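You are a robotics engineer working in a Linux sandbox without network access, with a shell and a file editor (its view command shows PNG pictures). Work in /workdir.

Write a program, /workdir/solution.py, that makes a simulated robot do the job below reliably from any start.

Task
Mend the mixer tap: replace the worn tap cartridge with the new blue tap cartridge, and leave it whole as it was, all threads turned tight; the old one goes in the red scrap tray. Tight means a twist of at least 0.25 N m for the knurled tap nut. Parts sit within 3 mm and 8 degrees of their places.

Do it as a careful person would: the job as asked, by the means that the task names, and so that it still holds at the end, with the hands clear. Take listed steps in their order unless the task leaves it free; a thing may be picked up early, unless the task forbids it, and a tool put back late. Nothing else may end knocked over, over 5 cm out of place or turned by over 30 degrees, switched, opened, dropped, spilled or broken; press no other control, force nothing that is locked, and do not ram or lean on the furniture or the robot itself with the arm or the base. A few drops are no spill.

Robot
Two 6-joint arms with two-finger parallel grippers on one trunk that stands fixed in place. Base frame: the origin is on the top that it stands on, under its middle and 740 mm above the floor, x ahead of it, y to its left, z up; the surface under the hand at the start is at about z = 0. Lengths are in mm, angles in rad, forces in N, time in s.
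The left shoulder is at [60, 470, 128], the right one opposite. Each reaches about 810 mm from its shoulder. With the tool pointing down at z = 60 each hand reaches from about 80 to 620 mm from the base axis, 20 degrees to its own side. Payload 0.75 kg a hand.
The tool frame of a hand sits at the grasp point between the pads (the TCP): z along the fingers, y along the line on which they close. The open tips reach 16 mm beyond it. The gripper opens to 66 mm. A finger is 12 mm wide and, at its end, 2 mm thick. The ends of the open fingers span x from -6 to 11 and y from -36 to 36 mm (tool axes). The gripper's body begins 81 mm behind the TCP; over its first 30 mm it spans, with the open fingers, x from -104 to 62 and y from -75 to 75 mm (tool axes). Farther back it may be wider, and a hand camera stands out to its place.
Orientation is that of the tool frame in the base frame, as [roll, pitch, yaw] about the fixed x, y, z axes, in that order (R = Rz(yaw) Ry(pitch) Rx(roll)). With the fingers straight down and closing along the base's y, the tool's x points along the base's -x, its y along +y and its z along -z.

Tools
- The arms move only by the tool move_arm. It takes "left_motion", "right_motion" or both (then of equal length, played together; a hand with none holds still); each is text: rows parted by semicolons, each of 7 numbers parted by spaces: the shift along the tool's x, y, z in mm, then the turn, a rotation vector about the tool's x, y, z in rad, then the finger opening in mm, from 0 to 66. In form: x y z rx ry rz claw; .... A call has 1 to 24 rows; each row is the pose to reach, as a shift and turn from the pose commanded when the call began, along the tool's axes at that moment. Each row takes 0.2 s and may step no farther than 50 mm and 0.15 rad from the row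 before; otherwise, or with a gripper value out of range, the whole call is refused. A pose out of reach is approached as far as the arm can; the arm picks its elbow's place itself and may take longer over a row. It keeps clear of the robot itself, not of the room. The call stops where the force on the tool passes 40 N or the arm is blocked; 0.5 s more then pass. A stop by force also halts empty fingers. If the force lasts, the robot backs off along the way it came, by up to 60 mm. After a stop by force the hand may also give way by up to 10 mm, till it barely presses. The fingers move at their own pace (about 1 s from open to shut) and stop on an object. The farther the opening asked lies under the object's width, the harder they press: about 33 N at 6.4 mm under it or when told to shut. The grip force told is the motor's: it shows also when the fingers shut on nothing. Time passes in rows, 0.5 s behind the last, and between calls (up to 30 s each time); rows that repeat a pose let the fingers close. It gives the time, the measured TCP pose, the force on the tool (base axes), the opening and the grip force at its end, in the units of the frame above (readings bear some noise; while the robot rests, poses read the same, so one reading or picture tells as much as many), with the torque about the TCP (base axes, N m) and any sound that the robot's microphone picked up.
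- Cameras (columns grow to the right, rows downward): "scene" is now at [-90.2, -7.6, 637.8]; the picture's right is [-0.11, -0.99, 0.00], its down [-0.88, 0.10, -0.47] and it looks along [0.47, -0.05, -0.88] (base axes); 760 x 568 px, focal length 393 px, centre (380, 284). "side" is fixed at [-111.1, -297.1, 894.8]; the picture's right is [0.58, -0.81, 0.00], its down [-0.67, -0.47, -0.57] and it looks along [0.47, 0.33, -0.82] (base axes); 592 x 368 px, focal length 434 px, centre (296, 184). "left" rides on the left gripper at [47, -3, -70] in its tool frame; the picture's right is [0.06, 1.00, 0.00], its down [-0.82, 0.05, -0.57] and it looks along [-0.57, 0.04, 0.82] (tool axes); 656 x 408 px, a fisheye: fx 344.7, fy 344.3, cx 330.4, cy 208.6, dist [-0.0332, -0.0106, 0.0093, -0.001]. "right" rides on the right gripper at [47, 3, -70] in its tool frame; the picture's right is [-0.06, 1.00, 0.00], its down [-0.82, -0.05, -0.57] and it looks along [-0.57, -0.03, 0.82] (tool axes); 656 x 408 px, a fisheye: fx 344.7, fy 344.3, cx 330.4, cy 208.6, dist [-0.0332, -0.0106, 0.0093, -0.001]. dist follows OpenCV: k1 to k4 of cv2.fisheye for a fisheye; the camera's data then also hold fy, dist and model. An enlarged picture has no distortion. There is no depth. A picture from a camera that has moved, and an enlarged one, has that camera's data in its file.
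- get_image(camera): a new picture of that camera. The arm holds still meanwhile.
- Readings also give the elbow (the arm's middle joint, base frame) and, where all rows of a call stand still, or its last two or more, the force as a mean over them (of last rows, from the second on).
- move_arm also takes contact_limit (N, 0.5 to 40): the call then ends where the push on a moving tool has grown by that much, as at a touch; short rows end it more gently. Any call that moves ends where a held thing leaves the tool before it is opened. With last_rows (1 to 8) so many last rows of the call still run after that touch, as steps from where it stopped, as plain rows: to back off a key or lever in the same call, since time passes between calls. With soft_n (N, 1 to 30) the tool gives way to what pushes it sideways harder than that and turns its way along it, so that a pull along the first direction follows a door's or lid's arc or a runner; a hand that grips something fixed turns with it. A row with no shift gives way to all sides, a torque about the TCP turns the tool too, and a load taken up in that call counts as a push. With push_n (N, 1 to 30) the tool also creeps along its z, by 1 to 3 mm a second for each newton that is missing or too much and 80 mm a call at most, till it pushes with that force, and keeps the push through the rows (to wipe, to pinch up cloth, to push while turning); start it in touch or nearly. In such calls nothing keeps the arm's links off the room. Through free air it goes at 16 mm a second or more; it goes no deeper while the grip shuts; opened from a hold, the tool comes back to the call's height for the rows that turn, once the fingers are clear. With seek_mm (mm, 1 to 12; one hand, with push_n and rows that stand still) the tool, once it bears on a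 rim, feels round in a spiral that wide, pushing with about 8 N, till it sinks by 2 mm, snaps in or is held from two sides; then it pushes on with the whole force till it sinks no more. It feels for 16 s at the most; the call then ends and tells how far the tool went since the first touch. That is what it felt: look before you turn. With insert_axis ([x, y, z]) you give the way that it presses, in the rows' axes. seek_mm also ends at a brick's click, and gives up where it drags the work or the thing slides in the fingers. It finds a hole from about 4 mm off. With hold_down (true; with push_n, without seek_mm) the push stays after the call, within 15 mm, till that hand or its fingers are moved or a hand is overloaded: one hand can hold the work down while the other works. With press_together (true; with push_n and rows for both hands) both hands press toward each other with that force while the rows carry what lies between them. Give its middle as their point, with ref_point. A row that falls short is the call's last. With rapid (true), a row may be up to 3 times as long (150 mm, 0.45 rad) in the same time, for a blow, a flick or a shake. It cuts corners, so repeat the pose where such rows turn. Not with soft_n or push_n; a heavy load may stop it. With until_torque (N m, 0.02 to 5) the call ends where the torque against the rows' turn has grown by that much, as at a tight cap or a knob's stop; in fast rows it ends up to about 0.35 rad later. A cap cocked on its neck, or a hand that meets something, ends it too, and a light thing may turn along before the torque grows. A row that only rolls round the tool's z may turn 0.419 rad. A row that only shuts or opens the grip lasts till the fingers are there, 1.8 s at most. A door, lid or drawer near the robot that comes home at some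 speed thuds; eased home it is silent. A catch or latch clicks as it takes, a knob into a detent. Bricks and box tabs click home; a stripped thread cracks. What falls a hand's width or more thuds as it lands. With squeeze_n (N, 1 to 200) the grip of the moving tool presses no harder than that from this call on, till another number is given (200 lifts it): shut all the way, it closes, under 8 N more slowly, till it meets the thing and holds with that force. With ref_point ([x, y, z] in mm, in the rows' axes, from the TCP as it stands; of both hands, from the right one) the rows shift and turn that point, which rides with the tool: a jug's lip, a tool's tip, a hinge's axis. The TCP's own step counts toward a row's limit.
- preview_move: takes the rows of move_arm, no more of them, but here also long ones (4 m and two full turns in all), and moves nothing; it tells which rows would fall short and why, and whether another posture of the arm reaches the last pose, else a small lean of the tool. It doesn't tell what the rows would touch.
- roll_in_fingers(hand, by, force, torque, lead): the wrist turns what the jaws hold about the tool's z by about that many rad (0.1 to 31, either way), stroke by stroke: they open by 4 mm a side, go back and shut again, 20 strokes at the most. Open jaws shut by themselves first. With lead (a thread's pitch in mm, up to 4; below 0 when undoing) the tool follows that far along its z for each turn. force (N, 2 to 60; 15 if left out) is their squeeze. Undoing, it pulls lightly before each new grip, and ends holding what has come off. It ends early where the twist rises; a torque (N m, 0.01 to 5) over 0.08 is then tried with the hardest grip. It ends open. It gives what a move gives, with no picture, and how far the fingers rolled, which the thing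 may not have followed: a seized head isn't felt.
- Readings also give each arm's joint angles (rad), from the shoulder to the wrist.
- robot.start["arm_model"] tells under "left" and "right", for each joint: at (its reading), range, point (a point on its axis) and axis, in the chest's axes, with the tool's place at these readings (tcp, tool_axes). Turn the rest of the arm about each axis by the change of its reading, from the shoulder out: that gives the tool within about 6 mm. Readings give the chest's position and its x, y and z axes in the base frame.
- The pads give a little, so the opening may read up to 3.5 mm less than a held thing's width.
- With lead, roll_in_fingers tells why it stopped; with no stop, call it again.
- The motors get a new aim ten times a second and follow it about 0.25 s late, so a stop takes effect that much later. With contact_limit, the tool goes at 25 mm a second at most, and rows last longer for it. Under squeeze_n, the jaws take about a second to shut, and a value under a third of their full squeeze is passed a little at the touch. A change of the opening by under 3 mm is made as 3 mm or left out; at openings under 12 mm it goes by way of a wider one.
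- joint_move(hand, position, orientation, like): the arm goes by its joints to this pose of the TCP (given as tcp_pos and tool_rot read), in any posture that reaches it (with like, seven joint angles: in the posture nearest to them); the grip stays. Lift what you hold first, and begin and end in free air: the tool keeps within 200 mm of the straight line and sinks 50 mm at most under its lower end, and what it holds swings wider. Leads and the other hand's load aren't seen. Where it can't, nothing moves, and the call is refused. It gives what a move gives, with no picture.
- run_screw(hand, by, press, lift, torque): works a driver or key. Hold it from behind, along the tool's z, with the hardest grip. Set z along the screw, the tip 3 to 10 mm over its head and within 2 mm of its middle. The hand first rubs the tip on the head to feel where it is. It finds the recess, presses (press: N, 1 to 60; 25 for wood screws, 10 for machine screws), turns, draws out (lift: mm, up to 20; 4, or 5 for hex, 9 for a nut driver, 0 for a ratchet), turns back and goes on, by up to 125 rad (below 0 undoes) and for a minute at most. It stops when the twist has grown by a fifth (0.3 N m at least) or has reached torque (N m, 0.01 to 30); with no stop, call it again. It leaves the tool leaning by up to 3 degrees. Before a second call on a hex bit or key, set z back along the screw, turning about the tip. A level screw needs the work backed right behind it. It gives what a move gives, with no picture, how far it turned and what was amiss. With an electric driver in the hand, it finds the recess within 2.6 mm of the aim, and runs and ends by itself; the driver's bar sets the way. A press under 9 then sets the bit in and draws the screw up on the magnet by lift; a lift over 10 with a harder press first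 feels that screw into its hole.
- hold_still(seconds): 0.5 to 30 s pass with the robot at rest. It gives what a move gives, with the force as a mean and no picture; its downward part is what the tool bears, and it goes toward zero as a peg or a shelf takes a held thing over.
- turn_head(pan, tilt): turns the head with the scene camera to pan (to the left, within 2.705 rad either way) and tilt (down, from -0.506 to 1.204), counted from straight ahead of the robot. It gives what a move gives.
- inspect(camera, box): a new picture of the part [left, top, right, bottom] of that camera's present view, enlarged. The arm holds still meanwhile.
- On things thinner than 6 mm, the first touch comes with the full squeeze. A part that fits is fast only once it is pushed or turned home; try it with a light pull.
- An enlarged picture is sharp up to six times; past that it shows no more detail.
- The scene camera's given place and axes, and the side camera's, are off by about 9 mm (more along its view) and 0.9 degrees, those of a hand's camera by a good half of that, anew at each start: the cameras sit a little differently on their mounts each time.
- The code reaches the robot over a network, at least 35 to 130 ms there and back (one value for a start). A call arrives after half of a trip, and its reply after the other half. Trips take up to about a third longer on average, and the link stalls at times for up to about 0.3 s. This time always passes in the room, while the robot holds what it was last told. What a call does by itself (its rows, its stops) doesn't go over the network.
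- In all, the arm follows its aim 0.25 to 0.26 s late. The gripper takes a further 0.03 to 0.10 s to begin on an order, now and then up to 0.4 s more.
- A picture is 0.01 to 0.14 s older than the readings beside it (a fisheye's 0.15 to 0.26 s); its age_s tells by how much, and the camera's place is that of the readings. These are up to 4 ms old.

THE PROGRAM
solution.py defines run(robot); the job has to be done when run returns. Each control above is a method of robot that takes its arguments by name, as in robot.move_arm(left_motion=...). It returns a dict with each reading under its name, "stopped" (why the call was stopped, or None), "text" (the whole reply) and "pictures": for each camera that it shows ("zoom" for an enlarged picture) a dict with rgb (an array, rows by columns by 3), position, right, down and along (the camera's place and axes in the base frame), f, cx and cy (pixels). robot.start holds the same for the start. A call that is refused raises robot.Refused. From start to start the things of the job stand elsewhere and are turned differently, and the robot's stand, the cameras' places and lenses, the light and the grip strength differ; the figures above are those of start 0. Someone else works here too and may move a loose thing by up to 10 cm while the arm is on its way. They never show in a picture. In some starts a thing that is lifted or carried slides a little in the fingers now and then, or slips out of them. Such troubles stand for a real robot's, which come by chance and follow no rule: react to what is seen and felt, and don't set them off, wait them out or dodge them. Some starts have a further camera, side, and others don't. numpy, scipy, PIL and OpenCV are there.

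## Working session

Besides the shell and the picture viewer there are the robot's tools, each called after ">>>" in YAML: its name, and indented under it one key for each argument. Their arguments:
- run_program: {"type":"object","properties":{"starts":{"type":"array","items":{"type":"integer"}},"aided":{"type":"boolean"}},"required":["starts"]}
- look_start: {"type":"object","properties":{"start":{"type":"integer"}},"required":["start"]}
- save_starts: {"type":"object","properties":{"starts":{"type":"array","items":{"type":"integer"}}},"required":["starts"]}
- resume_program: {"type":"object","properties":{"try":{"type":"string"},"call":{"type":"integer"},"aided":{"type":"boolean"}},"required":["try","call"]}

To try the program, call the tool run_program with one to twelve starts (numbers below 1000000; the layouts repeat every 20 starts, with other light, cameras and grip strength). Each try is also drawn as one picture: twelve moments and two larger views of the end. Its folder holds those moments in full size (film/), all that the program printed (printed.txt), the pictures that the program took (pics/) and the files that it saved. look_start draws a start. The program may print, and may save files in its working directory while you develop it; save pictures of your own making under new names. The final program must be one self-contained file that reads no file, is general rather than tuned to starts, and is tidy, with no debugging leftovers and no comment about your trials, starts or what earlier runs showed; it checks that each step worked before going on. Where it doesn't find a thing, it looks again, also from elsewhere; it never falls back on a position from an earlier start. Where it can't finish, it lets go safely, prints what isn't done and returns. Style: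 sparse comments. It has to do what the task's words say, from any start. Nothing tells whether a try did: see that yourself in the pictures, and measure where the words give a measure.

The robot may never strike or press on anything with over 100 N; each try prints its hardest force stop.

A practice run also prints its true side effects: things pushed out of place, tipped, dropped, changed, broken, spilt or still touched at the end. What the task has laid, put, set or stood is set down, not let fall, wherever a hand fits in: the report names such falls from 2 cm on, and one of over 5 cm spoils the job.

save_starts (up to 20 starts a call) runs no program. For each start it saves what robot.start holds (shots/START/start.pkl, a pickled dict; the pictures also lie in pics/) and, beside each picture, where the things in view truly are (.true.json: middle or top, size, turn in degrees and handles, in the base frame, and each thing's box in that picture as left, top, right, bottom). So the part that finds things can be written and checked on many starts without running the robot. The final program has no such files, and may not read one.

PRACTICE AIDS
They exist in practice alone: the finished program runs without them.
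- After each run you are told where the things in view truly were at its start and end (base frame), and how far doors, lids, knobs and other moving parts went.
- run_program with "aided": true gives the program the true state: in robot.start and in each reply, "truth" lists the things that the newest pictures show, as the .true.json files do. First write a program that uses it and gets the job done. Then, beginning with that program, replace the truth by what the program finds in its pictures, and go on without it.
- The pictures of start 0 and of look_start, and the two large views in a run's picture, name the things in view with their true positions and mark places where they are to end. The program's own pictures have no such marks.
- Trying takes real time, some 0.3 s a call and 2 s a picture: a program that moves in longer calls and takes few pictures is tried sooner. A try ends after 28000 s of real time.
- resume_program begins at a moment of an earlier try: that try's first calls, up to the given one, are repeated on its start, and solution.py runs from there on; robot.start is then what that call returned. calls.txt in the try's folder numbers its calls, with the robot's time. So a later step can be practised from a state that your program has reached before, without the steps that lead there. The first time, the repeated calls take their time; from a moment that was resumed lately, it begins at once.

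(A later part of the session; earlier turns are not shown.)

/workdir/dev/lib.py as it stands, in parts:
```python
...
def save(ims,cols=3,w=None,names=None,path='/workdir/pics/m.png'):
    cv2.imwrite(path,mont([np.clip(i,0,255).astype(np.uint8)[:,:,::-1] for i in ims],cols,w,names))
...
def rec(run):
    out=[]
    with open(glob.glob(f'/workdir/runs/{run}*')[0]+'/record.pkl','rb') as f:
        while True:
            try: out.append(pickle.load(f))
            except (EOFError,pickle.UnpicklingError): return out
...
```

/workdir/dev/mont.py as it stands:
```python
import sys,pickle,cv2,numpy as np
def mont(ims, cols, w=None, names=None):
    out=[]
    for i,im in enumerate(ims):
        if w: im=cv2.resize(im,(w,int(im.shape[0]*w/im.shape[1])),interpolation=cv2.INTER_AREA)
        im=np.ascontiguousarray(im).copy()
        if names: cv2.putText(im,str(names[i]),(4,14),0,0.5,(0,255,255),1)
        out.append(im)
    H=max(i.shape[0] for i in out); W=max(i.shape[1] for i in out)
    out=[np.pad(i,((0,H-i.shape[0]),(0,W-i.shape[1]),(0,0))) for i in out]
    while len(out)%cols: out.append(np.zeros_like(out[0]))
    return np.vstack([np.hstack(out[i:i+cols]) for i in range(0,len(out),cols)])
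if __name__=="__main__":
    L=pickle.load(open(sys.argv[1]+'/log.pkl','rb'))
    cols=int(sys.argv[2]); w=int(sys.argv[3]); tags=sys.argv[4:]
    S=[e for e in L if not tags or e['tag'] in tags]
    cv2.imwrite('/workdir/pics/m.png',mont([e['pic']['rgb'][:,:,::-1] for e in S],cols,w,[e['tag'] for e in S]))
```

```bash
cd /workdir && python - <<'EOF'
exec(open('/workdir/dev/lib.py').read())
R=rec('059_start161')
ims=[]
for n in (35,44,56,59,65,77):
    p=R[n]['reply']['pictures']; ims.append((p.get('zoom') or p['scene'])['rgb'])
save(ims,3,520)
EOF
```

```text
(no output)
```

View /workdir/pics/m.png

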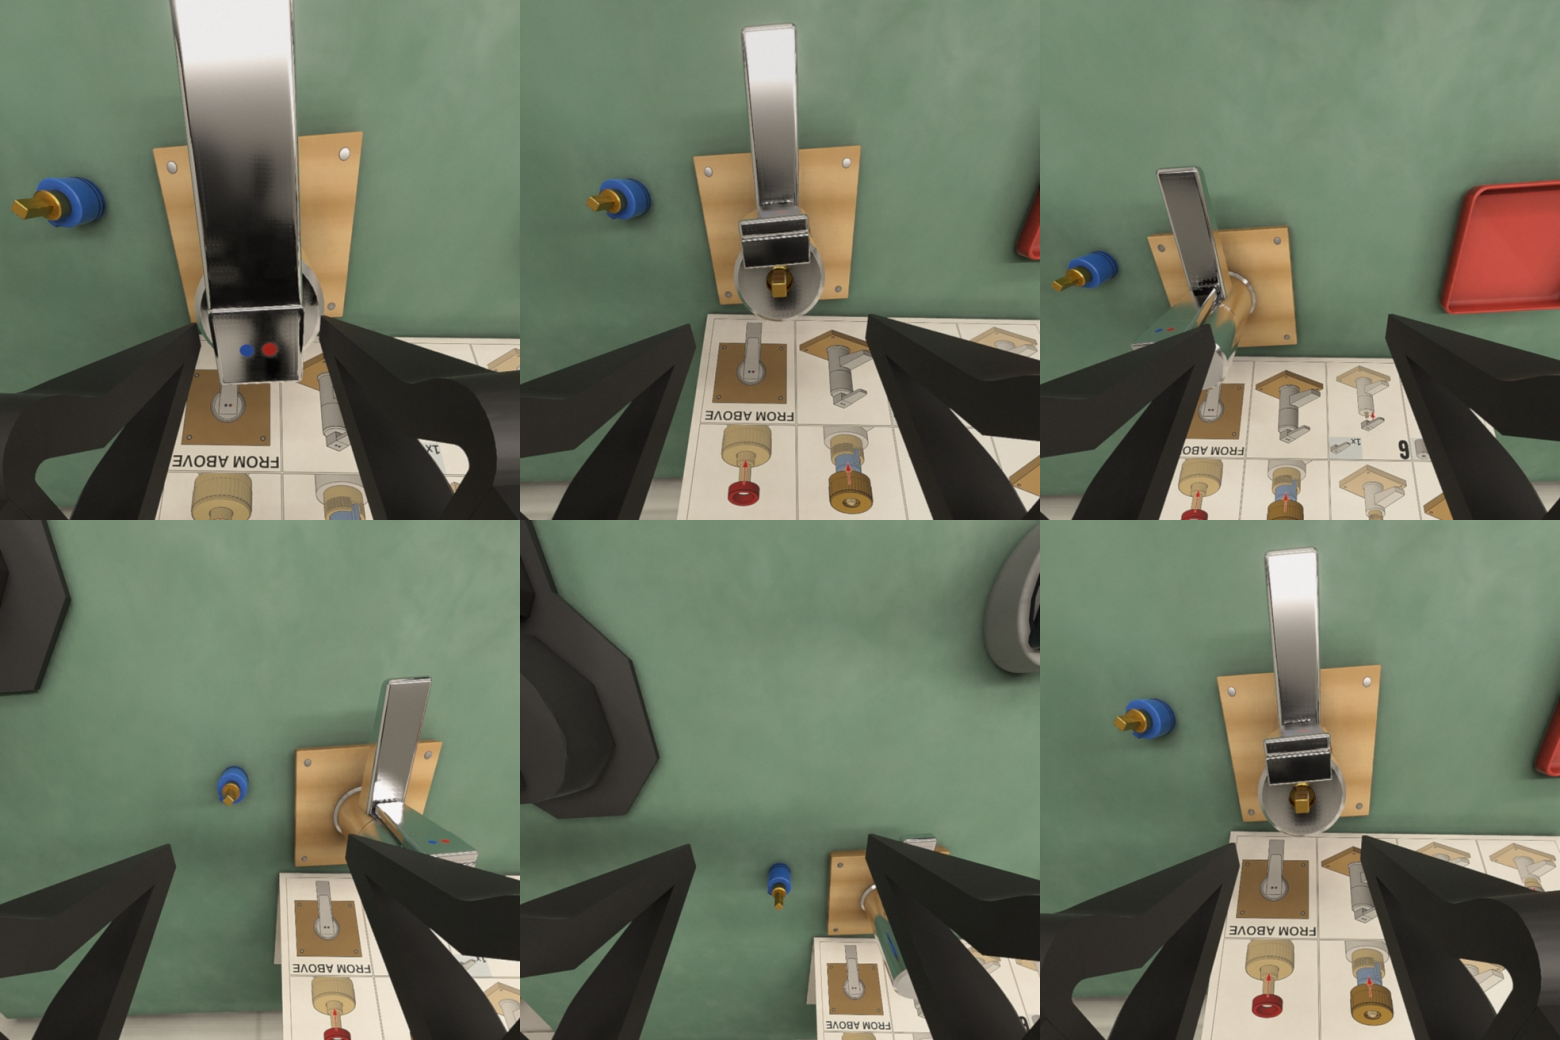

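```bash
cd /workdir && for s in 170 168 169 171; do echo "== $s"; grep -v "^  #" runs/059_start$s/log.txt | grep -E "^!|TAKE|SCRAP|PUT|spot|grasp|search" | cut -c1-200 | awk '!/^search/ || c++<8' | head -50; done
```

```text
== 170
search blue cartridge [ 115.7 -246.5   20. ] 0.02 0.78 0.17 [119.2 -251.1 0.0 | 0.0 0.0 -117.1] TRUE c=119 -248 40 foot=0 yaw=-116 tilt=0
TAKE OFF lever
   spot [64.0 -184.0 0.0 | 0.0 0.0 0.1] 142.96585918837982
TAKE OFF dome
! DROP dome [1.1 0.1 175.4 | -0.2 -0.2 -179.8] 0.0
   spot [320.0 -400.0 0.0 | 0.0 0.0 0.1] 194.01938154862574
! RECOVER dome the dome slipped out of the fingers [115.8 -297.0 91.5 | 0.0 0.5 179.7]
search dome [ 319.02 -398.29   20.  ] 0.02 0.65 0.28 0.32 [319.1 -395.1 0.0 | 0.0 0.0 0.1] TRUE c=319 -396 31 foot=0 yaw=0 tilt=0
   grasp right [0.0 0.0 0.0 | 0.0 0.0 0.0] 0 0 66
   spot [308.0 -376.0 0.0 | 0.0 0.0 0.1] 205.28237723105732
TAKE OFF ring
   spot [328.0 -508.0 0.0 | 0.0 0.0 0.1] 256.02811825968774
TAKE OFF nut
   spot [428.0 -476.0 0.0 | 0.0 0.0 0.1] 263.0059265548623
! DROP nut [38.5 -65.3 281.0 | -0.0 0.4 -179.8] -0.03
! RECOVER nut the nut slipped out of the fingers [37.9 -66.5 279.0 | 1.6 0.5 179.8]
search nut [ 282.46 -201.97   20.  ] 0.02 0.27 0.72 0.24 [277.2 -185.9 0.0 | 0.0 0.0 -77.0] TRUE c=280 -199 25 foot=-9 yaw=-77 tilt=90
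! RECOVER nut the nut is out of reach [78.4 -306.9 295.8 | -0.5 0.6 179.9]
search nut [ 282.01 -201.7    20.  ] 0.02 0.15 0.64 0.14 [277.2 -185.9 0.0 | 0.0 0.0 -77.0] TRUE c=280 -199 25 foot=-9 yaw=-77 tilt=90
! RECOVER nut the nut is out of reach [76.2 -310.2 297.6 | -0.7 -0.2 179.7]
search nut [ 281.85 -202.01   20.  ] 0.02 0.04 0.52 -0.02 [277.3 -185.9 0.0 | 0.0 0.0 -77.0] TRUE c=280 -199 25 foot=-9 yaw=-77 tilt=90
search nut [ 281.85 -202.01   20.  ] 0.15 -0.01 0.28 -0.05 [276.8 -198.7 8.3 | -0.7 -10.4 106.2] TRUE c=280 -199 25 foot=-9 yaw=-77 tilt=90
search nut [ 294.53 -327.66   20.  ] 0.02 0.00 0.00 0.00 [289.7 -355.4 0.0 | 0.0 0.0 0.1] TRUE c=280 -199 25 foot=-9 yaw=-77 tilt=90
search nut [ 262.64 -368.83   20.  ] 0.02 0.00 0.00 0.00 [287.3 -354.9 0.0 | 0.0 0.0 0.1] TRUE c=280 -199 25 foot=-9 yaw=-77 tilt=90
! RECOVER nut the nut is out of reach [76.4 -307.7 296.0 | -0.6 0.4 180.0]
! RECOVER nut the nut is out of reach [79.0 -310.1 295.8 | -0.8 0.2 179.7]
! RECOVER nut the nut is out of reach [78.1 -309.6 294.3 | -1.1 0.2 180.0]
== 168
search blue cartridge [248.12 203.5   20.  ] 0.02 0.00 0.00 [253.4 203.8 0.0 | 0.0 0.0 167.9] TRUE c=236 -302 40 foot=0 yaw=-15 tilt=0
search blue cartridge [ 234.76 -299.04   20.  ] 0.02 0.76 0.27 [241.0 -303.1 0.0 | 0.0 0.0 162.6] TRUE c=236 -302 40 foot=0 yaw=-15 tilt=0
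TAKE OFF lever
   spot [128.0 -160.0 0.0 | 0.0 0.0 0.5] 102.031919422068
TAKE OFF dome
! DROP dome [2.7 -0.3 159.9 | 0.1 0.1 179.5] 0.0
   spot [256.0 -216.0 0.0 | 0.0 0.0 0.5] 102.0741457888111
TAKE OFF ring
   spot [172.0 -224.0 0.0 | 0.0 0.0 0.5] 133.66954519955138
TAKE OFF nut
! DROP nut [0.2 -1.1 197.0 | -0.6 -1.0 179.9] 0.0
! RECOVER nut the nut slipped out of the fingers [-0.2 -0.3 197.7 | -0.6 -0.8 -179.9]
   spot [100.0 -232.0 0.0 | 0.0 0.0 0.5] 187.78335698951435
SCRAP worn cartridge
! DROP worn cartridge [3.2 -1.1 203.0 | -0.1 -0.1 179.8] 0.45
! RECOVER worn cartridge the worn cartridge slipped out of the fingers [3.8 -2.3 212.5 | -24.4 -0.2 179.7]
search worn cartridge [ 231.32 -255.01   20.  ] 0.02 0.00 0.00 [205.9 -243.1 0.0 | 0.0 0.0 146.1] TRUE c=185 -48 106 foot=88 yaw=2 tilt=90
search worn cartridge [ 100.82 -187.9    20.  ] 0.02 0.00 0.00 [110.9 -159.7 0.0 | 0.0 0.0 88.1] TRUE c=185 -48 106 foot=88 yaw=2 tilt=90
search worn cartridge [ 139.45 -231.03   20.  ] 0.02 0.00 0.00 [161.6 -213.7 0.0 | 0.0 0.0 42.3] TRUE c=185 -48 106 foot=88 yaw=2 tilt=90
search worn cartridge [ 101.84 -268.59   20.  ] 0.02 0.00 0.00 [98.0 -240.5 0.0 | 0.0 0.0 87.3] TRUE c=185 -48 106 foot=88 yaw=2 tilt=90
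search worn cartridge [ 242.57 -171.7    20.  ] 0.02 0.00 0.00 [241.8 -181.8 0.0 | 0.0 0.0 -158.3] TRUE c=185 -48 106 foot=88 yaw=2 tilt=90
search worn cartridge [ 111.67 -130.97   20.  ] 0.02 0.00 0.00 [112.4 -155.1 0.0 | 0.0 0.0 -2.9] TRUE c=185 -48 106 foot=88 yaw=2 tilt=90
! BANKED worn cartridge [29.5 2.7 24.1 | 0.0 -16.9 180.0]
   grasp right [42.5 -18.9 -45.6 | -57.3 0.0 90.0] 1 1 46.0
! RECOVER worn cartridge the worn cartridge was not found [27.9 -361.3 298.9 | 0.2 0.2 179.5]
! RECOVER worn cartridge the worn cartridge was not found [27.4 -361.5 299.3 | -0.1 -0.1 179.5]
! RECOVER worn cartridge the worn cartridge was not found [26.3 -361.6 299.9 | 0.4 0.2 179.5]
! RECOVER worn cartridge the worn cartridge was not found [27.4 -362.2 300.8 | 0.3 0.1 179.7]
! RECOVER worn cartridge the worn cartridge was not found [25.9 -360.9 298.6 | 0.3 0.5 179.4]
== 169
search blue cartridge [ 235.68 -180.18   20.  ] 0.02 0.82 0.22 [242.6 -183.2 0.0 | 0.0 0.0 168.6] TRUE c=243 -183 40 foot=0 yaw=170 tilt=0
TAKE OFF lever
   spot [108.0 -132.0 0.0 | 0.0 0.0 0.4] 102.11672633542645
TAKE OFF dome
   spot [160.0 -200.0 0.0 | 0.0 0.0 0.4] 110.42703385463001
TAKE OFF ring
   spot [336.0 -260.0 0.0 | 0.0 0.0 0.4] 138.81793727425585
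TAKE OFF nut
! DROP nut [4.4 -0.5 192.1 | -0.3 -1.3 179.4] -0.0
! RECOVER nut the nut slipped out of the fingers [0.5 0.3 189.4 | -0.4 -1.5 180.0]
   spot [252.0 -276.0 0.0 | 0.0 0.0 0.4] 138.9340005978201
SCRAP worn cartridge
   spot [128.0 60.0 0.0 | 0.0 0.0 0.4] 339.6831495390279
! DROP worn cartridge [-69.0 66.9 217.3 | 0.8 1.0 179.5] 0.45
! RECOVER worn cartridge the worn cartridge slipped out of the fingers [-67.4 62.0 216.2 | -23.4 0.2 -179.2]
search worn cartridge [149.77  15.14  20.  ] 0.02 0.67 0.24 [139.5 14.1 0.0 | 0.0 0.0 82.0] TRUE c=137 16 40 foot=0 yaw=-11 tilt=0
   grasp left [0.0 0.0 0.0 | 0.0 0.0 0.0] 0 0 30
PUT ON blue cartridge
   grasp right [0.0 0.0 0.0 | 0.0 0.0 0.0] 0 0 30
! stuck [1.3 3.7 22.6 | -0.8 -1.9 -0.4]
PUT ON nut
   grasp right [0.0 0.0 0.0 | 0.0 0.0 0.0] 0 0 65.0
PUT ON ring
   grasp right [0.0 0.0 0.0 | 0.0 0.0 0.0] 0 0 45.0
PUT ON dome
   grasp right [0.0 0.0 0.0 | 0.0 0.0 0.0] 0 0 66
! DROP dome [-29.0 -107.3 225.3 | 0.3 -1.7 175.5] -0.28
! RECOVER dome the dome slipped out of the fingers [-54.1 -93.6 223.1 | 14.9 -0.8 179.9]
search dome [ 236.56 -158.42   20.  ] 0.02 0.00 0.00 0.00 [216.5 -163.1 0.0 | 0.0 0.0 0.4] TRUE c=563 -658 31 foot=0 yaw=29 tilt=0
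search dome [ 224.56 -198.83   20.  ] 0.02 0.00 0.00 0.00 [208.1 -181.8 0.0 | 0.0 0.0 0.4] TRUE c=563 -658 31 foot=0 yaw=29 tilt=0
search dome [  84.1  -155.05   20.  ] 0.02 0.05 0.15 0.06 [85.0 -173.0 0.0 | 0.0 0.0 96.1] TRUE c=563 -658 31 foot=0 yaw=29 tilt=0
search dome [  82.52 -104.54   20.  ] 0.02 0.07 0.00 0.03 [76.8 -130.5 0.0 | 0.0 0.0 0.4] TRUE c=563 -658 31 foot=0 yaw=29 tilt=0
search dome [216.68 256.79  20.  ] 0.02 0.00 0.00 0.00 [185.2 272.3 4.0 | 0.0 0.0 0.4] TRUE c=563 -658 31 foot=0 yaw=29 tilt=0
search dome [ 226.82 -177.68   20.  ] 0.02 0.00 0.00 0.00 [207.0 -181.5 0.0 | 0.0 0.0 0.4] TRUE c=563 -658 31 foot=0 yaw=29 tilt=0
! RECOVER dome the dome was not found [28.7 -362.9 300.9 | 0.5 0.2 179.6]
! RECOVER dome the dome was not found [28.1 -362.9 298.8 | 0.5 0.3 179.7]
! RECOVER dome the dome was not found [25.8 -362.9 299.2 | 0.5 0.4 179.5]
! RECOVER dome the dome was not found [29.1 -363.6 296.9 | 0.6 0.4 179.7]
! RECOVER dome the dome was not found [28.9 -364.9 298.1 | 0.3 0.4 179.6]
== 171
search blue cartridge [ 311.78 -281.18   20.  ] 0.02 0.75 0.30 [317.2 -284.4 0.0 | 0.0 0.0 119.1] TRUE c=320 -284 40 foot=0 yaw=104 tilt=0
TAKE OFF lever
   spot [144.0 -188.0 0.0 | 0.0 0.0 -1.0] 102.04377961656434
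TAKE OFF dome
   spot [224.0 -220.0 0.0 | 0.0 0.0 -1.0] 102.23426503271496
! DROP dome [-7.6 -99.9 227.6 | 0.4 0.8 179.8] 0.0
! RECOVER dome the dome slipped out of the fingers [-9.0 -98.4 217.4 | -0.1 -0.1 -179.6]
search dome [ 106.6  -156.64   20.  ] 0.02 0.06 0.09 0.06 [100.8 -217.2 0.0 | 0.0 0.0 95.0] TRUE c=232 -322 31 foot=0 yaw=179 tilt=180
search dome [ 224.08 -322.2    20.  ] 0.02 0.68 0.31 0.69 [225.4 -320.4 0.0 | 0.0 0.0 -1.0] TRUE c=232 -322 31 foot=0 yaw=179 tilt=180
   grasp right [17.0 0.0 42.6 | -41.1 0.0 180.0] 2 1 66
   spot [224.0 -220.0 0.0 | 0.0 0.0 -91.0] 102.23426503271496
! BANKED dome [29.5 -2.7 36.6 | 0.0 16.9 0.0]
   grasp right [3.5 11.5 -9.3 | 57.3 0.0 -90.0] 1 1 66
   spot [224.0 -220.0 0.0 | 0.0 0.0 -91.0] 102.23426503271496
   grasp right [-15.5 -0.0 22.0 | 39.9 0.0 -0.0] 1 0 66
   spot [312.0 -200.0 0.0 | 0.0 0.0 -1.0] 112.38801259950348
   grasp right [0.0 0.0 0.0 | 0.0 0.0 0.0] 0 0 66
   spot [224.0 -220.0 0.0 | 0.0 0.0 -1.0] 102.23426503271496
TAKE OFF ring
   spot [300.0 -196.0 0.0 | 0.0 0.0 -1.0] 146.1282513139738
TAKE OFF nut
! DROP nut [-0.8 -0.9 181.4 | -0.6 -1.5 -179.7] -0.0
! RECOVER nut the nut slipped out of the fingers [-0.7 -1.3 179.5 | -0.5 -1.5 180.0]
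   spot [244.0 -320.0 0.0 | 0.0 0.0 -1.0] 196.04010812490236
SCRAP worn cartridge
   spot [128.0 60.0 0.0 | 0.0 0.0 -1.0] 343.28513955650584
! DROP worn cartridge [-58.0 52.1 218.0 | -0.4 -0.1 -179.9] 0.45
! RECOVER worn cartridge the worn cartridge slipped out of the fingers [-57.0 53.9 221.7 | -25.0 -0.0 -179.2]
search worn cartridge [ 57.37 -68.2   20.  ] 0.02 0.17 0.60 [113.9 -77.2 0.0 | 0.0 0.0 171.6] TRUE c=75 -76 14 foot=-9 yaw=-8 tilt=90
search worn cartridge [ 107.93 -156.41   20.  ] 0.02 0.00 0.00 [125.6 -164.1 0.0 | 0.0 0.0 -75.4] TRUE c=75 -76 14 foot=-9 yaw=-8 tilt=90
! BANKED worn cartridge [29.5 2.7 24.1 | 0.0 -16.9 180.0]
   grasp right [42.5 -18.9 -45.6 | -57.3 0.0 90.0] 1 1 46.0
   spot [332.0 -388.0 0.0 | 0.0 0.0 -46.0] 208.23259257188266
search worn cartridge [ 333.9  -408.78   20.  ] 0.02 0.26 0.67 [323.0 -394.1 0.0 | 0.0 0.0 -44.2] TRUE c=359 -418 14 foot=-8 yaw=137 tilt=90
   grasp right [-8.4 0.0 -40.9 | -39.9 0.0 0.0] 1 0 46.0
   spot [148.0 68.0 0.0 | 0.0 0.0 179.0] 483.6617243348841
! travel 8]
! travel 8]
! RECOVER worn cartridge the right arm was stopped on its way [-56.7 118.3 20.9 | -41.8 1.6 -4.2]
search worn cartridge [160.36  73.45  20.  ] 0.02 0.80 0.22 [150.5 70.3 0.0 | 0.0 0.0 -129.6] TRUE c=147 67 40 foot=0 yaw=54 tilt=0
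   grasp left [0.0 0.0 0.0 | 0.0 0.0 90.0] 0 0 30
   spot [272.0 116.0 0.0 | 0.0 0.0 -1.0] 102.10272565092417
   grasp left [0.0 0.0 0.0 | 0.0 0.0 0.0] 0 0 30
PUT ON blue cartridge
   grasp right [0.0 0.0 0.0 | 0.0 0.0 0.0] 0 0 30
PUT ON nut
   grasp right [0.0 0.0 0.0 | 0.0 0.0 0.0] 0 0 65.0
PUT ON ring
   grasp right [0.0 0.0 0.0 | 0.0 0.0 0.0] 0 0 45.0
! stuck [1.0 1.1 7.6 | -0.1 -0.6 0.1]
```

View /workdir/runs/059_start170/film.png

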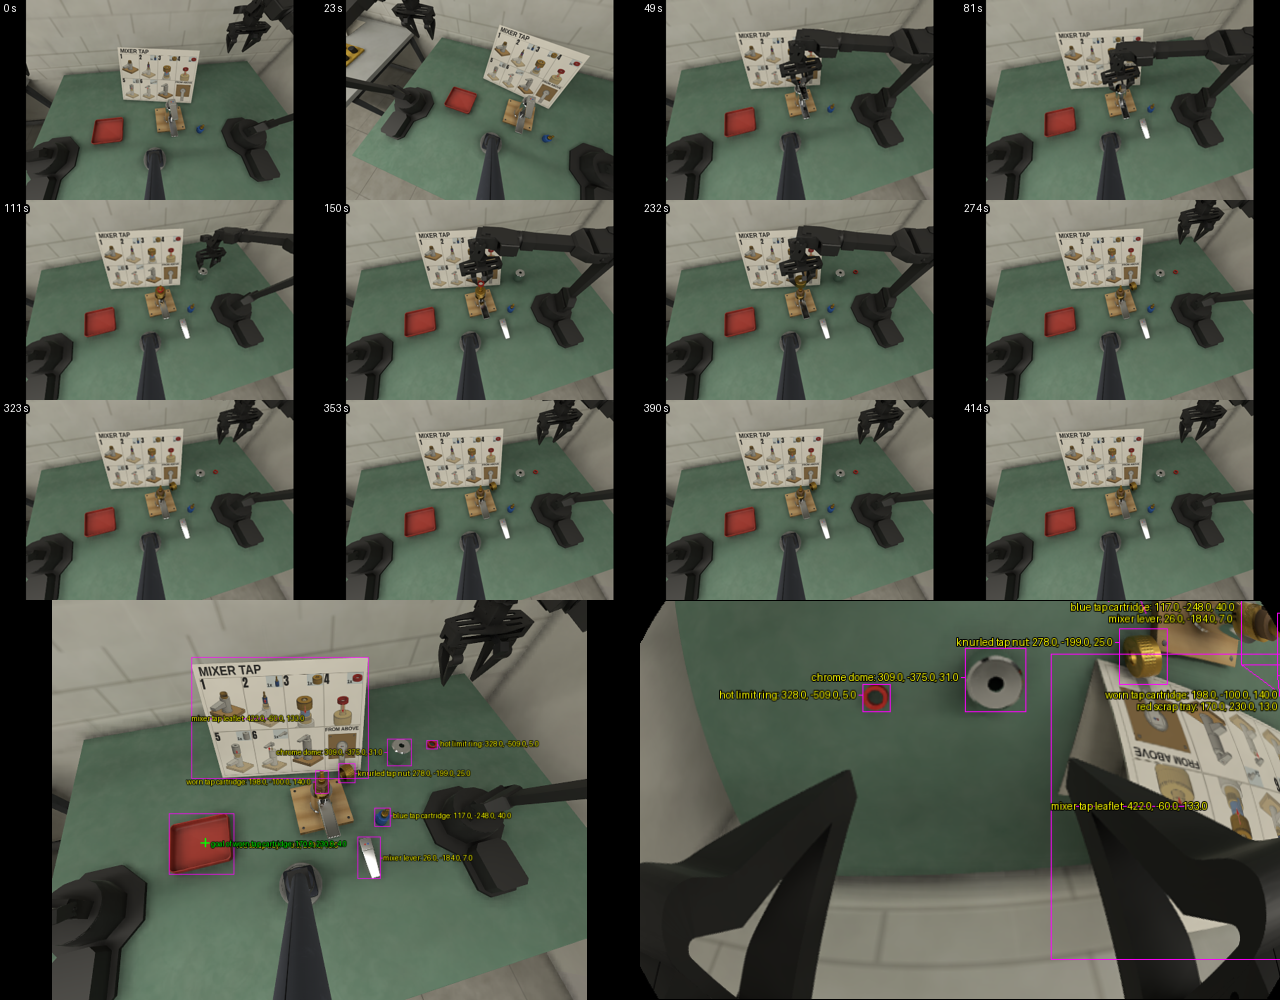

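```bash
cd /workdir && grep -n "SPOUT\|^BOARD" src/*.py | head -20; sed -n '/! DROP worn/,+14p' runs/059_start168/log.txt | cut -c1-220; cat src/b_view.py | sed -n 1,110p
```

```text
src/b_view.py:137:BOARD = np.array([70.0, 75.0, 18.0])
src/b_view.py:138:SPOUT = np.array([-124.0, 16.0, 85.4])
src/b_view.py:190:    P = np.array([[a, side * SPOUT[1], SPOUT[2]] for side in (-1, 1) for a in x])
src/g_job.py:246:                 (self.tap, column * [-1, -1, 0], column), (self.tap, SPOUT * [1, -1, 0.7], SPOUT * [0, 1, 1])]
src/g_job.py:417:        away = self.tap[:3, :3] @ (p - np.clip(p, SPOUT * [1, -1, 0], SPOUT * [0, 1, 0]))
! DROP worn cartridge [3.2 -1.1 203.0 | -0.1 -0.1 179.8] 0.45
  #195 t=244.8 r 16 [ -1.    -1.64 -29.94   0.     0.45   0.01   0.  ]  p=[259.3, -55.6, 207.9] w=0.0 g=23.6 F=[-0.9, -0.9, -0.3] T=[-0.17, 0.01, 0.04] 
! RECOVER worn cartridge the worn cartridge slipped out of the fingers [3.8 -2.3 212.5 | -24.4 -0.2 179.7]
  #196 t=246.5 r 2 [ 0.  0.  0.  0.  0.  0. 66.]  p=[259.1, -55.3, 207.9] w=66.0 g=0.2 F=[-3.3, -4.6, -1.8] T=[-0.03, -0.03, 0.0] 
  #197 t=247.5 r 2 [-0.17 -0.33 -0.03 -0.   -0.   -0.   66.  ]  p=[259.1, -55.2, 207.9] w=66.0 g=0.1 F=[-3.3, -4.7, -1.1] T=[0.0, -0.04, 0.01] 
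  #198 t=248.2 r 1 [ 3.98 -0.23 -9.19 -0.    0.    0.   66.  ]  p=[258.7, -55.0, 217.1] w=66.0 g=0.1 F=[-5.9, -8.3, -3.6] T=[0.12, -0.1, -0.04] 
  #199 t=250.2 r 7 [-5.37  1.87 15.58  0.01 -0.45  0.   66.  ]  p=[258.5, -52.8, 191.5] w=66.0 g=0.1 F=[4.9, 9.5, 1.6] T=[-0.15, 0.09, 0.0] 
  #200 pic {'camera': 'right', 'box': [110, 0, 550, 240]}
   sight jump [-0.1   0.47 -1.76]
   SEATED worn cartridge [-2.7 0.1 -7.3 | 1.0 -0.1 -10.5] 0.49 TRUE c=-69 -2 106 foot=88 yaw=2 tilt=90
  #201 t=256.7 r 16 [   1.95 -374.08  -77.1    -0.02    0.04    0.02   66.  ]  p=[282.5, -422.1, 295.1] w=66.0 g=0.0 F=[-0.6, 0.3, -2.4] T=[-0.01, -0.16, -0.03] 
  #202 t=257.7 r turn_head  {'pan': -0.25, 'tilt': 1.1} p=[282.3, -422.1, 295.4] w=66.0 g=0.0 F=[0.9, 0.0, -2.7] T=[-0.04, -0.16, 0.0] 
  #203 t=258.8 r hold_still  {'seconds': 0.5} p=[282.3, -422.1, 295.6] w=66.0 g=0.1 F=[-0.3, 0.2, -1.3] T=[-0.02, -0.17, -0.01] 
  #204 pic {'camera': 'scene'}
  #205 pic {'camera': 'scene', 'box': [391, 234, 474, 296]}
# ---------------------------------------------------------------- pictures

COLOURS = {"mat": ((-0.09, 0.055), (-0.06, 0.1)), "grey": ((0.055, 0.17), (-0.18, -0.01)),
           "red": ((0.41, 2), (-0.25, 0.15)), "blue": ((-1, 0.07), (-2, -0.2)), "brass": ((0.08, 0.38), (0.24, 2)),
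           "wood": ((0.16, 0.38), (-0.02, 0.22)), "warm": ((0.08, 0.38), (0.02, 2))}


class View:
    """An undistorted picture. T: the camera's pose; fresh: the pixels where a missing part may show."""

    def __init__(self, picture):
        self.rgb = picture["rgb"].astype(np.float32)
        self.f = picture["f"]
        self.c = np.array([picture["cx"], picture["cy"]]) - 0.5
        u, _, vt = np.linalg.svd(np.array([picture[k] for k in ("right", "down", "along")], float).T)
        self.T = pose(u @ vt, picture["position"])
        self.h, self.w = self.rgb.shape[:2]
        self.log = np.log(cv2.GaussianBlur(self.rgb, (0, 0), 0.6) + 14)
        r, g, b = np.moveaxis(cv2.GaussianBlur(self.rgb, (0, 0), 0.8) + 6, -1, 0)
        red, yellow = (r - g) / (r + g), (g - b) / (g + b)
        overexposed = np.clip((r - 245) / 10, 0, 1)
        red += overexposed * np.maximum(0, np.minimum(0.15, 0.8 * yellow) - red)
        mat = (yellow - red > 0.1) & (red < -0.01) & (yellow < 0.22) & (g > 35)
        self.light, self.fresh = g, np.ones_like(g)
        self.red = red - np.median(np.r_[red[mat], [-0.11] * 999])
        self.yellow = yellow - np.median(np.r_[yellow[mat], [0.09] * 999])

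    def mask(self, colour):
        """Colours are told by their difference from the green mat's."""
        (a, b), (c, d) = COLOURS[colour]
        return ((self.red > a) & (self.red < b) & (self.yellow > c) & (self.yellow < d)).astype(np.float32)

    def pix(self, q):
        return self.f * q[..., :2] / np.maximum(q[..., 2:], 1.0) + self.c

    def project(self, points, T=None):
        return self.pix(apply(inv(self.T if T is None else T), points))

    def on_plane(self, uv, z):
        uv = np.asarray(uv, float)
        d = np.concatenate([(uv - self.c) / self.f, np.ones(uv.shape[:-1] + (1,))], -1) @ self.T[:3, :3].T
        return self.T[:3, 3] + d * (z - self.T[2, 3]) / d[..., 2:]

    def within(self, other):
        """For each pixel, where the other view shows the same point of the table."""
        return other.project(self.on_plane(np.stack(np.meshgrid(np.arange(self.w), np.arange(self.h)), -1), 0))

    def shows(self, uv, margin=2):
        return (uv > margin).all(-1) & (uv < np.array([self.w, self.h]) - 1 - margin).all(-1)

    def covered(self, points):
        outline = cv2.convexHull(self.project(points).clip(-4000, 4000).astype(np.int32))
        return cv2.fillConvexPoly(np.zeros((self.h, self.w), np.uint8), outline, 1) > 0

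    def normals(self, T, points, along, outward):
        uv = self.project(points, T)
        d = self.project(points + 0.2 * along, T) - uv
        n = unit(np.stack([d[:, 1], -d[:, 0]], 1))
        flip = ((self.project(points + 0.2 * outward, T) - uv) * n).sum(1) < 0
        return uv, np.where(flip[:, None], -n, n)


def sample(image, uv):
    grid = uv.reshape(-1, uv.shape[-2], 2).astype(np.float32)
    parts = [cv2.remap(image, grid[i:i + 30000], None, cv2.INTER_LINEAR, borderMode=cv2.BORDER_REPLICATE)
             for i in range(0, len(grid), 30000)]
    return np.concatenate(parts).reshape(uv.shape[:-1] + image.shape[2:])


def profiles(image, uv, n, steps):
    side = np.stack([-n[:, 1], n[:, 0]], 1)[:, None]
    line = uv[:, None] + steps[..., None] * n[:, None]
    return sum(sample(image, line + j * side) for j in (-1, 0, 1)) / 3


def edge_middle(image, uv, n):
    d = profiles(image, uv, n, np.arange(-3, 3.1, 0.5))
    a, b = d[:, :2].mean(1, keepdims=True), d[:, -2:].mean(1, keepdims=True)
    part = (d - b) / np.where(abs(a - b) < 1e-3, 1e-3, a - b)
    return uv + np.clip(part[:, 2:-2].sum(1) * 0.5 - 2.25, -2, 2)[:, None] * n


def solve(residuals, size=6, soft=0.3):
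    scale = np.array([1, 1, 1, 0.005, 0.005, 0.005])[:size]
    return least_squares(residuals, np.zeros(size), loss="soft_l1", f_scale=soft, x_scale=scale, max_nfev=30)


# ---------------------------------------------------------------- camera mount

def finger_outline(width):
    points, along, outward = [], [], []
    for side in (-1, 1):
        far = np.array([-1.55, side * width / 2, 16])
        near = far + [10.2, side * 0.68, 0]
        for start, d, n, t in ((far, [1, 0, 0], [0, 0, 1], np.linspace(1.5, 8.7, 10)),
                               (far, [-0.167, 0, -1], [-1, -side, 0], np.linspace(2, 28, 20)),
                               (near, [0.249, side * 0.284, -1], [0, 0, 1], np.linspace(1.5, 14, 12))):
            points += list(start + t[:, None] * d)
            along += [d] * len(t)
            outward += [n] * len(t)
    return np.array(points), np.array(along, float), np.array(outward, float)


def fit_mount(view, given, width):
    """The hand camera's true pose in the tool frame, from the fingers in its picture."""
    P, D, N = finger_outline(width)
    grey = np.log(view.light + 4)
    soft = cv2.GaussianBlur(grey, (0, 0), 2)
    _, n = view.normals(given, P, D, N)
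    a, found = np.arange(-14, 14.1, 0.7), []
```

```bash
cd /workdir && python - <<'EOF'
exec(open('/workdir/dev/lib.py').read())
R=rec('059_start168')
ims=[]
for n in (200,204):
    p=R[n]['reply']['pictures']; ims.append((p.get('zoom') or p['scene'])['rgb'])
for e in R[205:260]:
    if e['kw'].get('camera') in('right','left') and len(ims)<6: ims.append(e['reply']['pictures']['zoom']['rgb']); print(e['n'])
save(ims,3,520)
EOF
sed -n 130,236p src/b_view.py; grep -rhE "TRUE c=-?[0-9]+ -?[0-9]+ (9[0-9]|1[01][0-9]) " runs/0*/log.txt | grep SEATED | cut -c1-160 | sort -u -k2,2 -k12 | head -20
```

```text
226
229
232
235
        X = X @ nudge(fit.x)
    fingers = np.bincount(np.flatnonzero(ok)[abs(fit.fun[:-3]) < 0.8] * 2 // len(P), minlength=2)
    return X if fingers.min() > 0.7 * len(P) / 2 else None


# ---------------------------------------------------------------- the tap's board

BOARD = np.array([70.0, 75.0, 18.0])
SPOUT = np.array([-124.0, 16.0, 85.4])
SCREWS = np.array([[x, y, 18.6] for x in (-58, 58) for y in (-63, 63)])


def board_outline(eye, count):
    points, outward = [], []
    for k in (0, 1):
        for side in (-1, 1):
            p, n = np.zeros((count, 3)), np.zeros((count, 3))
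            p[:, k], n[:, k] = side * BOARD[k], side
            p[:, 1 - k] = np.linspace(-0.94, 0.94, count) * BOARD[1 - k]
            p[:, 2] = -0.8 if side * eye[k] > BOARD[k] else BOARD[2] - 1
            points.append(p)
            outward.append(n)
    return np.vstack(points), np.cross(np.vstack(outward), UP), np.vstack(outward)


def search_board(view, T, span):
    P, _, N = board_outline(T[:3, 3], 16)
    wood, green = (cv2.GaussianBlur(view.mask(colour), (0, 0), 2.5) for colour in ("wood", "mat"))
    lean = np.radians(np.arange(-span, span + 0.1, 0.8))
    roll = np.radians(np.arange(-0.8 * span, 0.8 * span + 0.1, 1.6))
    turns = turn(np.stack(np.meshgrid(lean, lean, roll), -1).reshape(-1, 3)) @ T[:3, :3]
    best = (-1.0, T)
    for dz in np.linspace(-1.5, 1.5, 5) * span:
        eye = T[:3, 3] + dz * UP
        inner, outer = (view.pix((P + s * N - eye) @ turns) for s in (-4, 4))
        score = (sample(wood, inner) * sample(green, outer) * view.shows(outer)).mean(1)
        if score.max() > best[0]:
            best = (score.max(), pose(turns[score.argmax()], eye))
    return best[1]


def find_screws(view, T):
    a = np.arange(-8, 8.01, 0.25)
    grid = np.stack(np.meshgrid(a, a, [0.0]), -1)[:, :, 0]
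    r = norm(grid, axis=-1)
    points, seen = [], []
    for screw in SCREWS:
        uv = view.project(screw + grid, T)
        colour = sample(view.rgb, uv) + 6
        warm = (colour[..., 0] - colour[..., 2]) / (colour[..., 0] + colour[..., 2])
        ring, core = warm[(r > 6.5) & (r < 8)], np.median(warm[r < 1.5])
        if view.shows(uv).all() and ring.std() < 0.03 and np.median(ring) - core > 0.1:
            weight = np.clip(2 * (np.median(ring) - warm) / (np.median(ring) - core) - 0.5, 0, 1) * (r < 6.5)
            points.append(screw)
            seen.append(view.project(screw + (grid * weight[..., None]).sum((0, 1)) / weight.sum(), T))
    return np.reshape(points, (-1, 3)), np.reshape(seen, (-1, 2))


def find_spout(view, T):
    x = np.linspace(-118, -32, 30)
    P = np.array([[a, side * SPOUT[1], SPOUT[2]] for side in (-1, 1) for a in x])
    uv, n = view.normals(T, P, np.array([1.0, 0, 0]), P * [0, 1, 0])
    steps = np.arange(11, -9.1, -0.5)
    v = profiles(view.log, uv, n, steps)
    change = norm(v[:, 2:] - v[:, :-2], axis=-1)
    peak = (change[:, 1:-1] > 0.12) & (change[:, 1:-1] > change[:, 2:])
    i, k = np.arange(len(P)), peak.argmax(1)
    a, b, c = (change[i, k + j] for j in range(3))
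    at = steps[2:-2][k] - 0.25 * np.clip((c - a) / np.maximum(2 * b - a - c, 1e-6), -1, 1)
    ok = peak.any(1) & (abs(at) < 7.5) & view.shows(uv, 4) & (sample(view.red, uv + 10 * n) < 0.37)
    ok = np.tile(ok[:30] & ok[30:] & (abs(at[:30] + at[30:]) < 3.5), 2)
    return P[ok], n[ok], (uv + at[:, None] * n)[ok]


def fit_board(view, guess, span, spout):
    """The camera's pose in the tap's frame and its information matrix, or None."""
    T = search_board(view, guess, span)
    contrast = view.rgb[..., 0] - view.rgb[..., 1]
    for reach in (12, 6, 3, 2):
        P, D, N = board_outline(T[:3, 3], 40)
        uv, n = view.normals(T, P, D, N)
        steps = np.arange(-reach - 3, reach + 3.1, 0.5)
        v = profiles(view.red, uv, n, steps)
        fall = (v[:, 4:-8] - v[:, 8:-4]) * ((v[:, :-12] > 0.14) & (v[:, :-12] < 0.37) & (v[:, 12:] < 0.06))
        seen = edge_middle(contrast, uv + steps[6:-6][fall.argmax(1), None] * n, n)
        ok = (fall.max(1) > 0.05) & view.shows(seen, 5)
        if ok.sum() < 40:
            return None
        screws, spots = find_screws(view, T) if reach < 4 else (SCREWS[:0], seen[:0])
        Q, m, marks = find_spout(view, T)
        weight = 0.5 * (spout and reach < 4 and abs(T[1, 3]) < 14 and len(Q) > 12)

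        def residuals(x):
            moved = T @ nudge(x)
            wide = np.reshape(((view.project(Q, moved) - marks) * m).sum(1), (2, -1))
            return np.r_[((view.project(P, moved) - seen) * n).sum(1)[ok], weight * (wide[0] - wide[1]),
                         2 * (view.project(screws, moved) - spots).ravel(), gap(guess, moved)[:3] / 200]

        fit = solve(residuals)
        T = T @ nudge(fit.x)
    good = abs(fit.fun[:ok.sum()]) < 0.5
    sides = np.bincount(np.flatnonzero(ok)[good] // 40, minlength=4)
    if good.sum() < 55 or good.mean() < 0.75 or np.sort(sides)[1] < 8:
        return None
    return T, fit.jac.T @ fit.jac / 0.4 ** 2


   SEATED nut [-4.2 0.2 -19.4 | -1.3 -0.1 -0.0] 0.63 TRUE c=-85 4 112 foot=79 yaw=-4 tilt=90
   SEATED nut [-4.1 0.4 -19.5 | -1.5 0.1 0.0] 0.63 TRUE c=-85 6 113 foot=79 yaw=-10 tilt=90
   SEATED nut [5.0 -0.0 -14.4 | -25.2 2.3 -0.1] 0.45 TRUE c=-85 9 112 foot=79 yaw=-10 tilt=90
   SEATED worn cartridge [-2.7 0.1 -7.3 | 1.0 -0.1 -10.5] 0.49 TRUE c=-69 -2 106 foot=88 yaw=2 tilt=90
```

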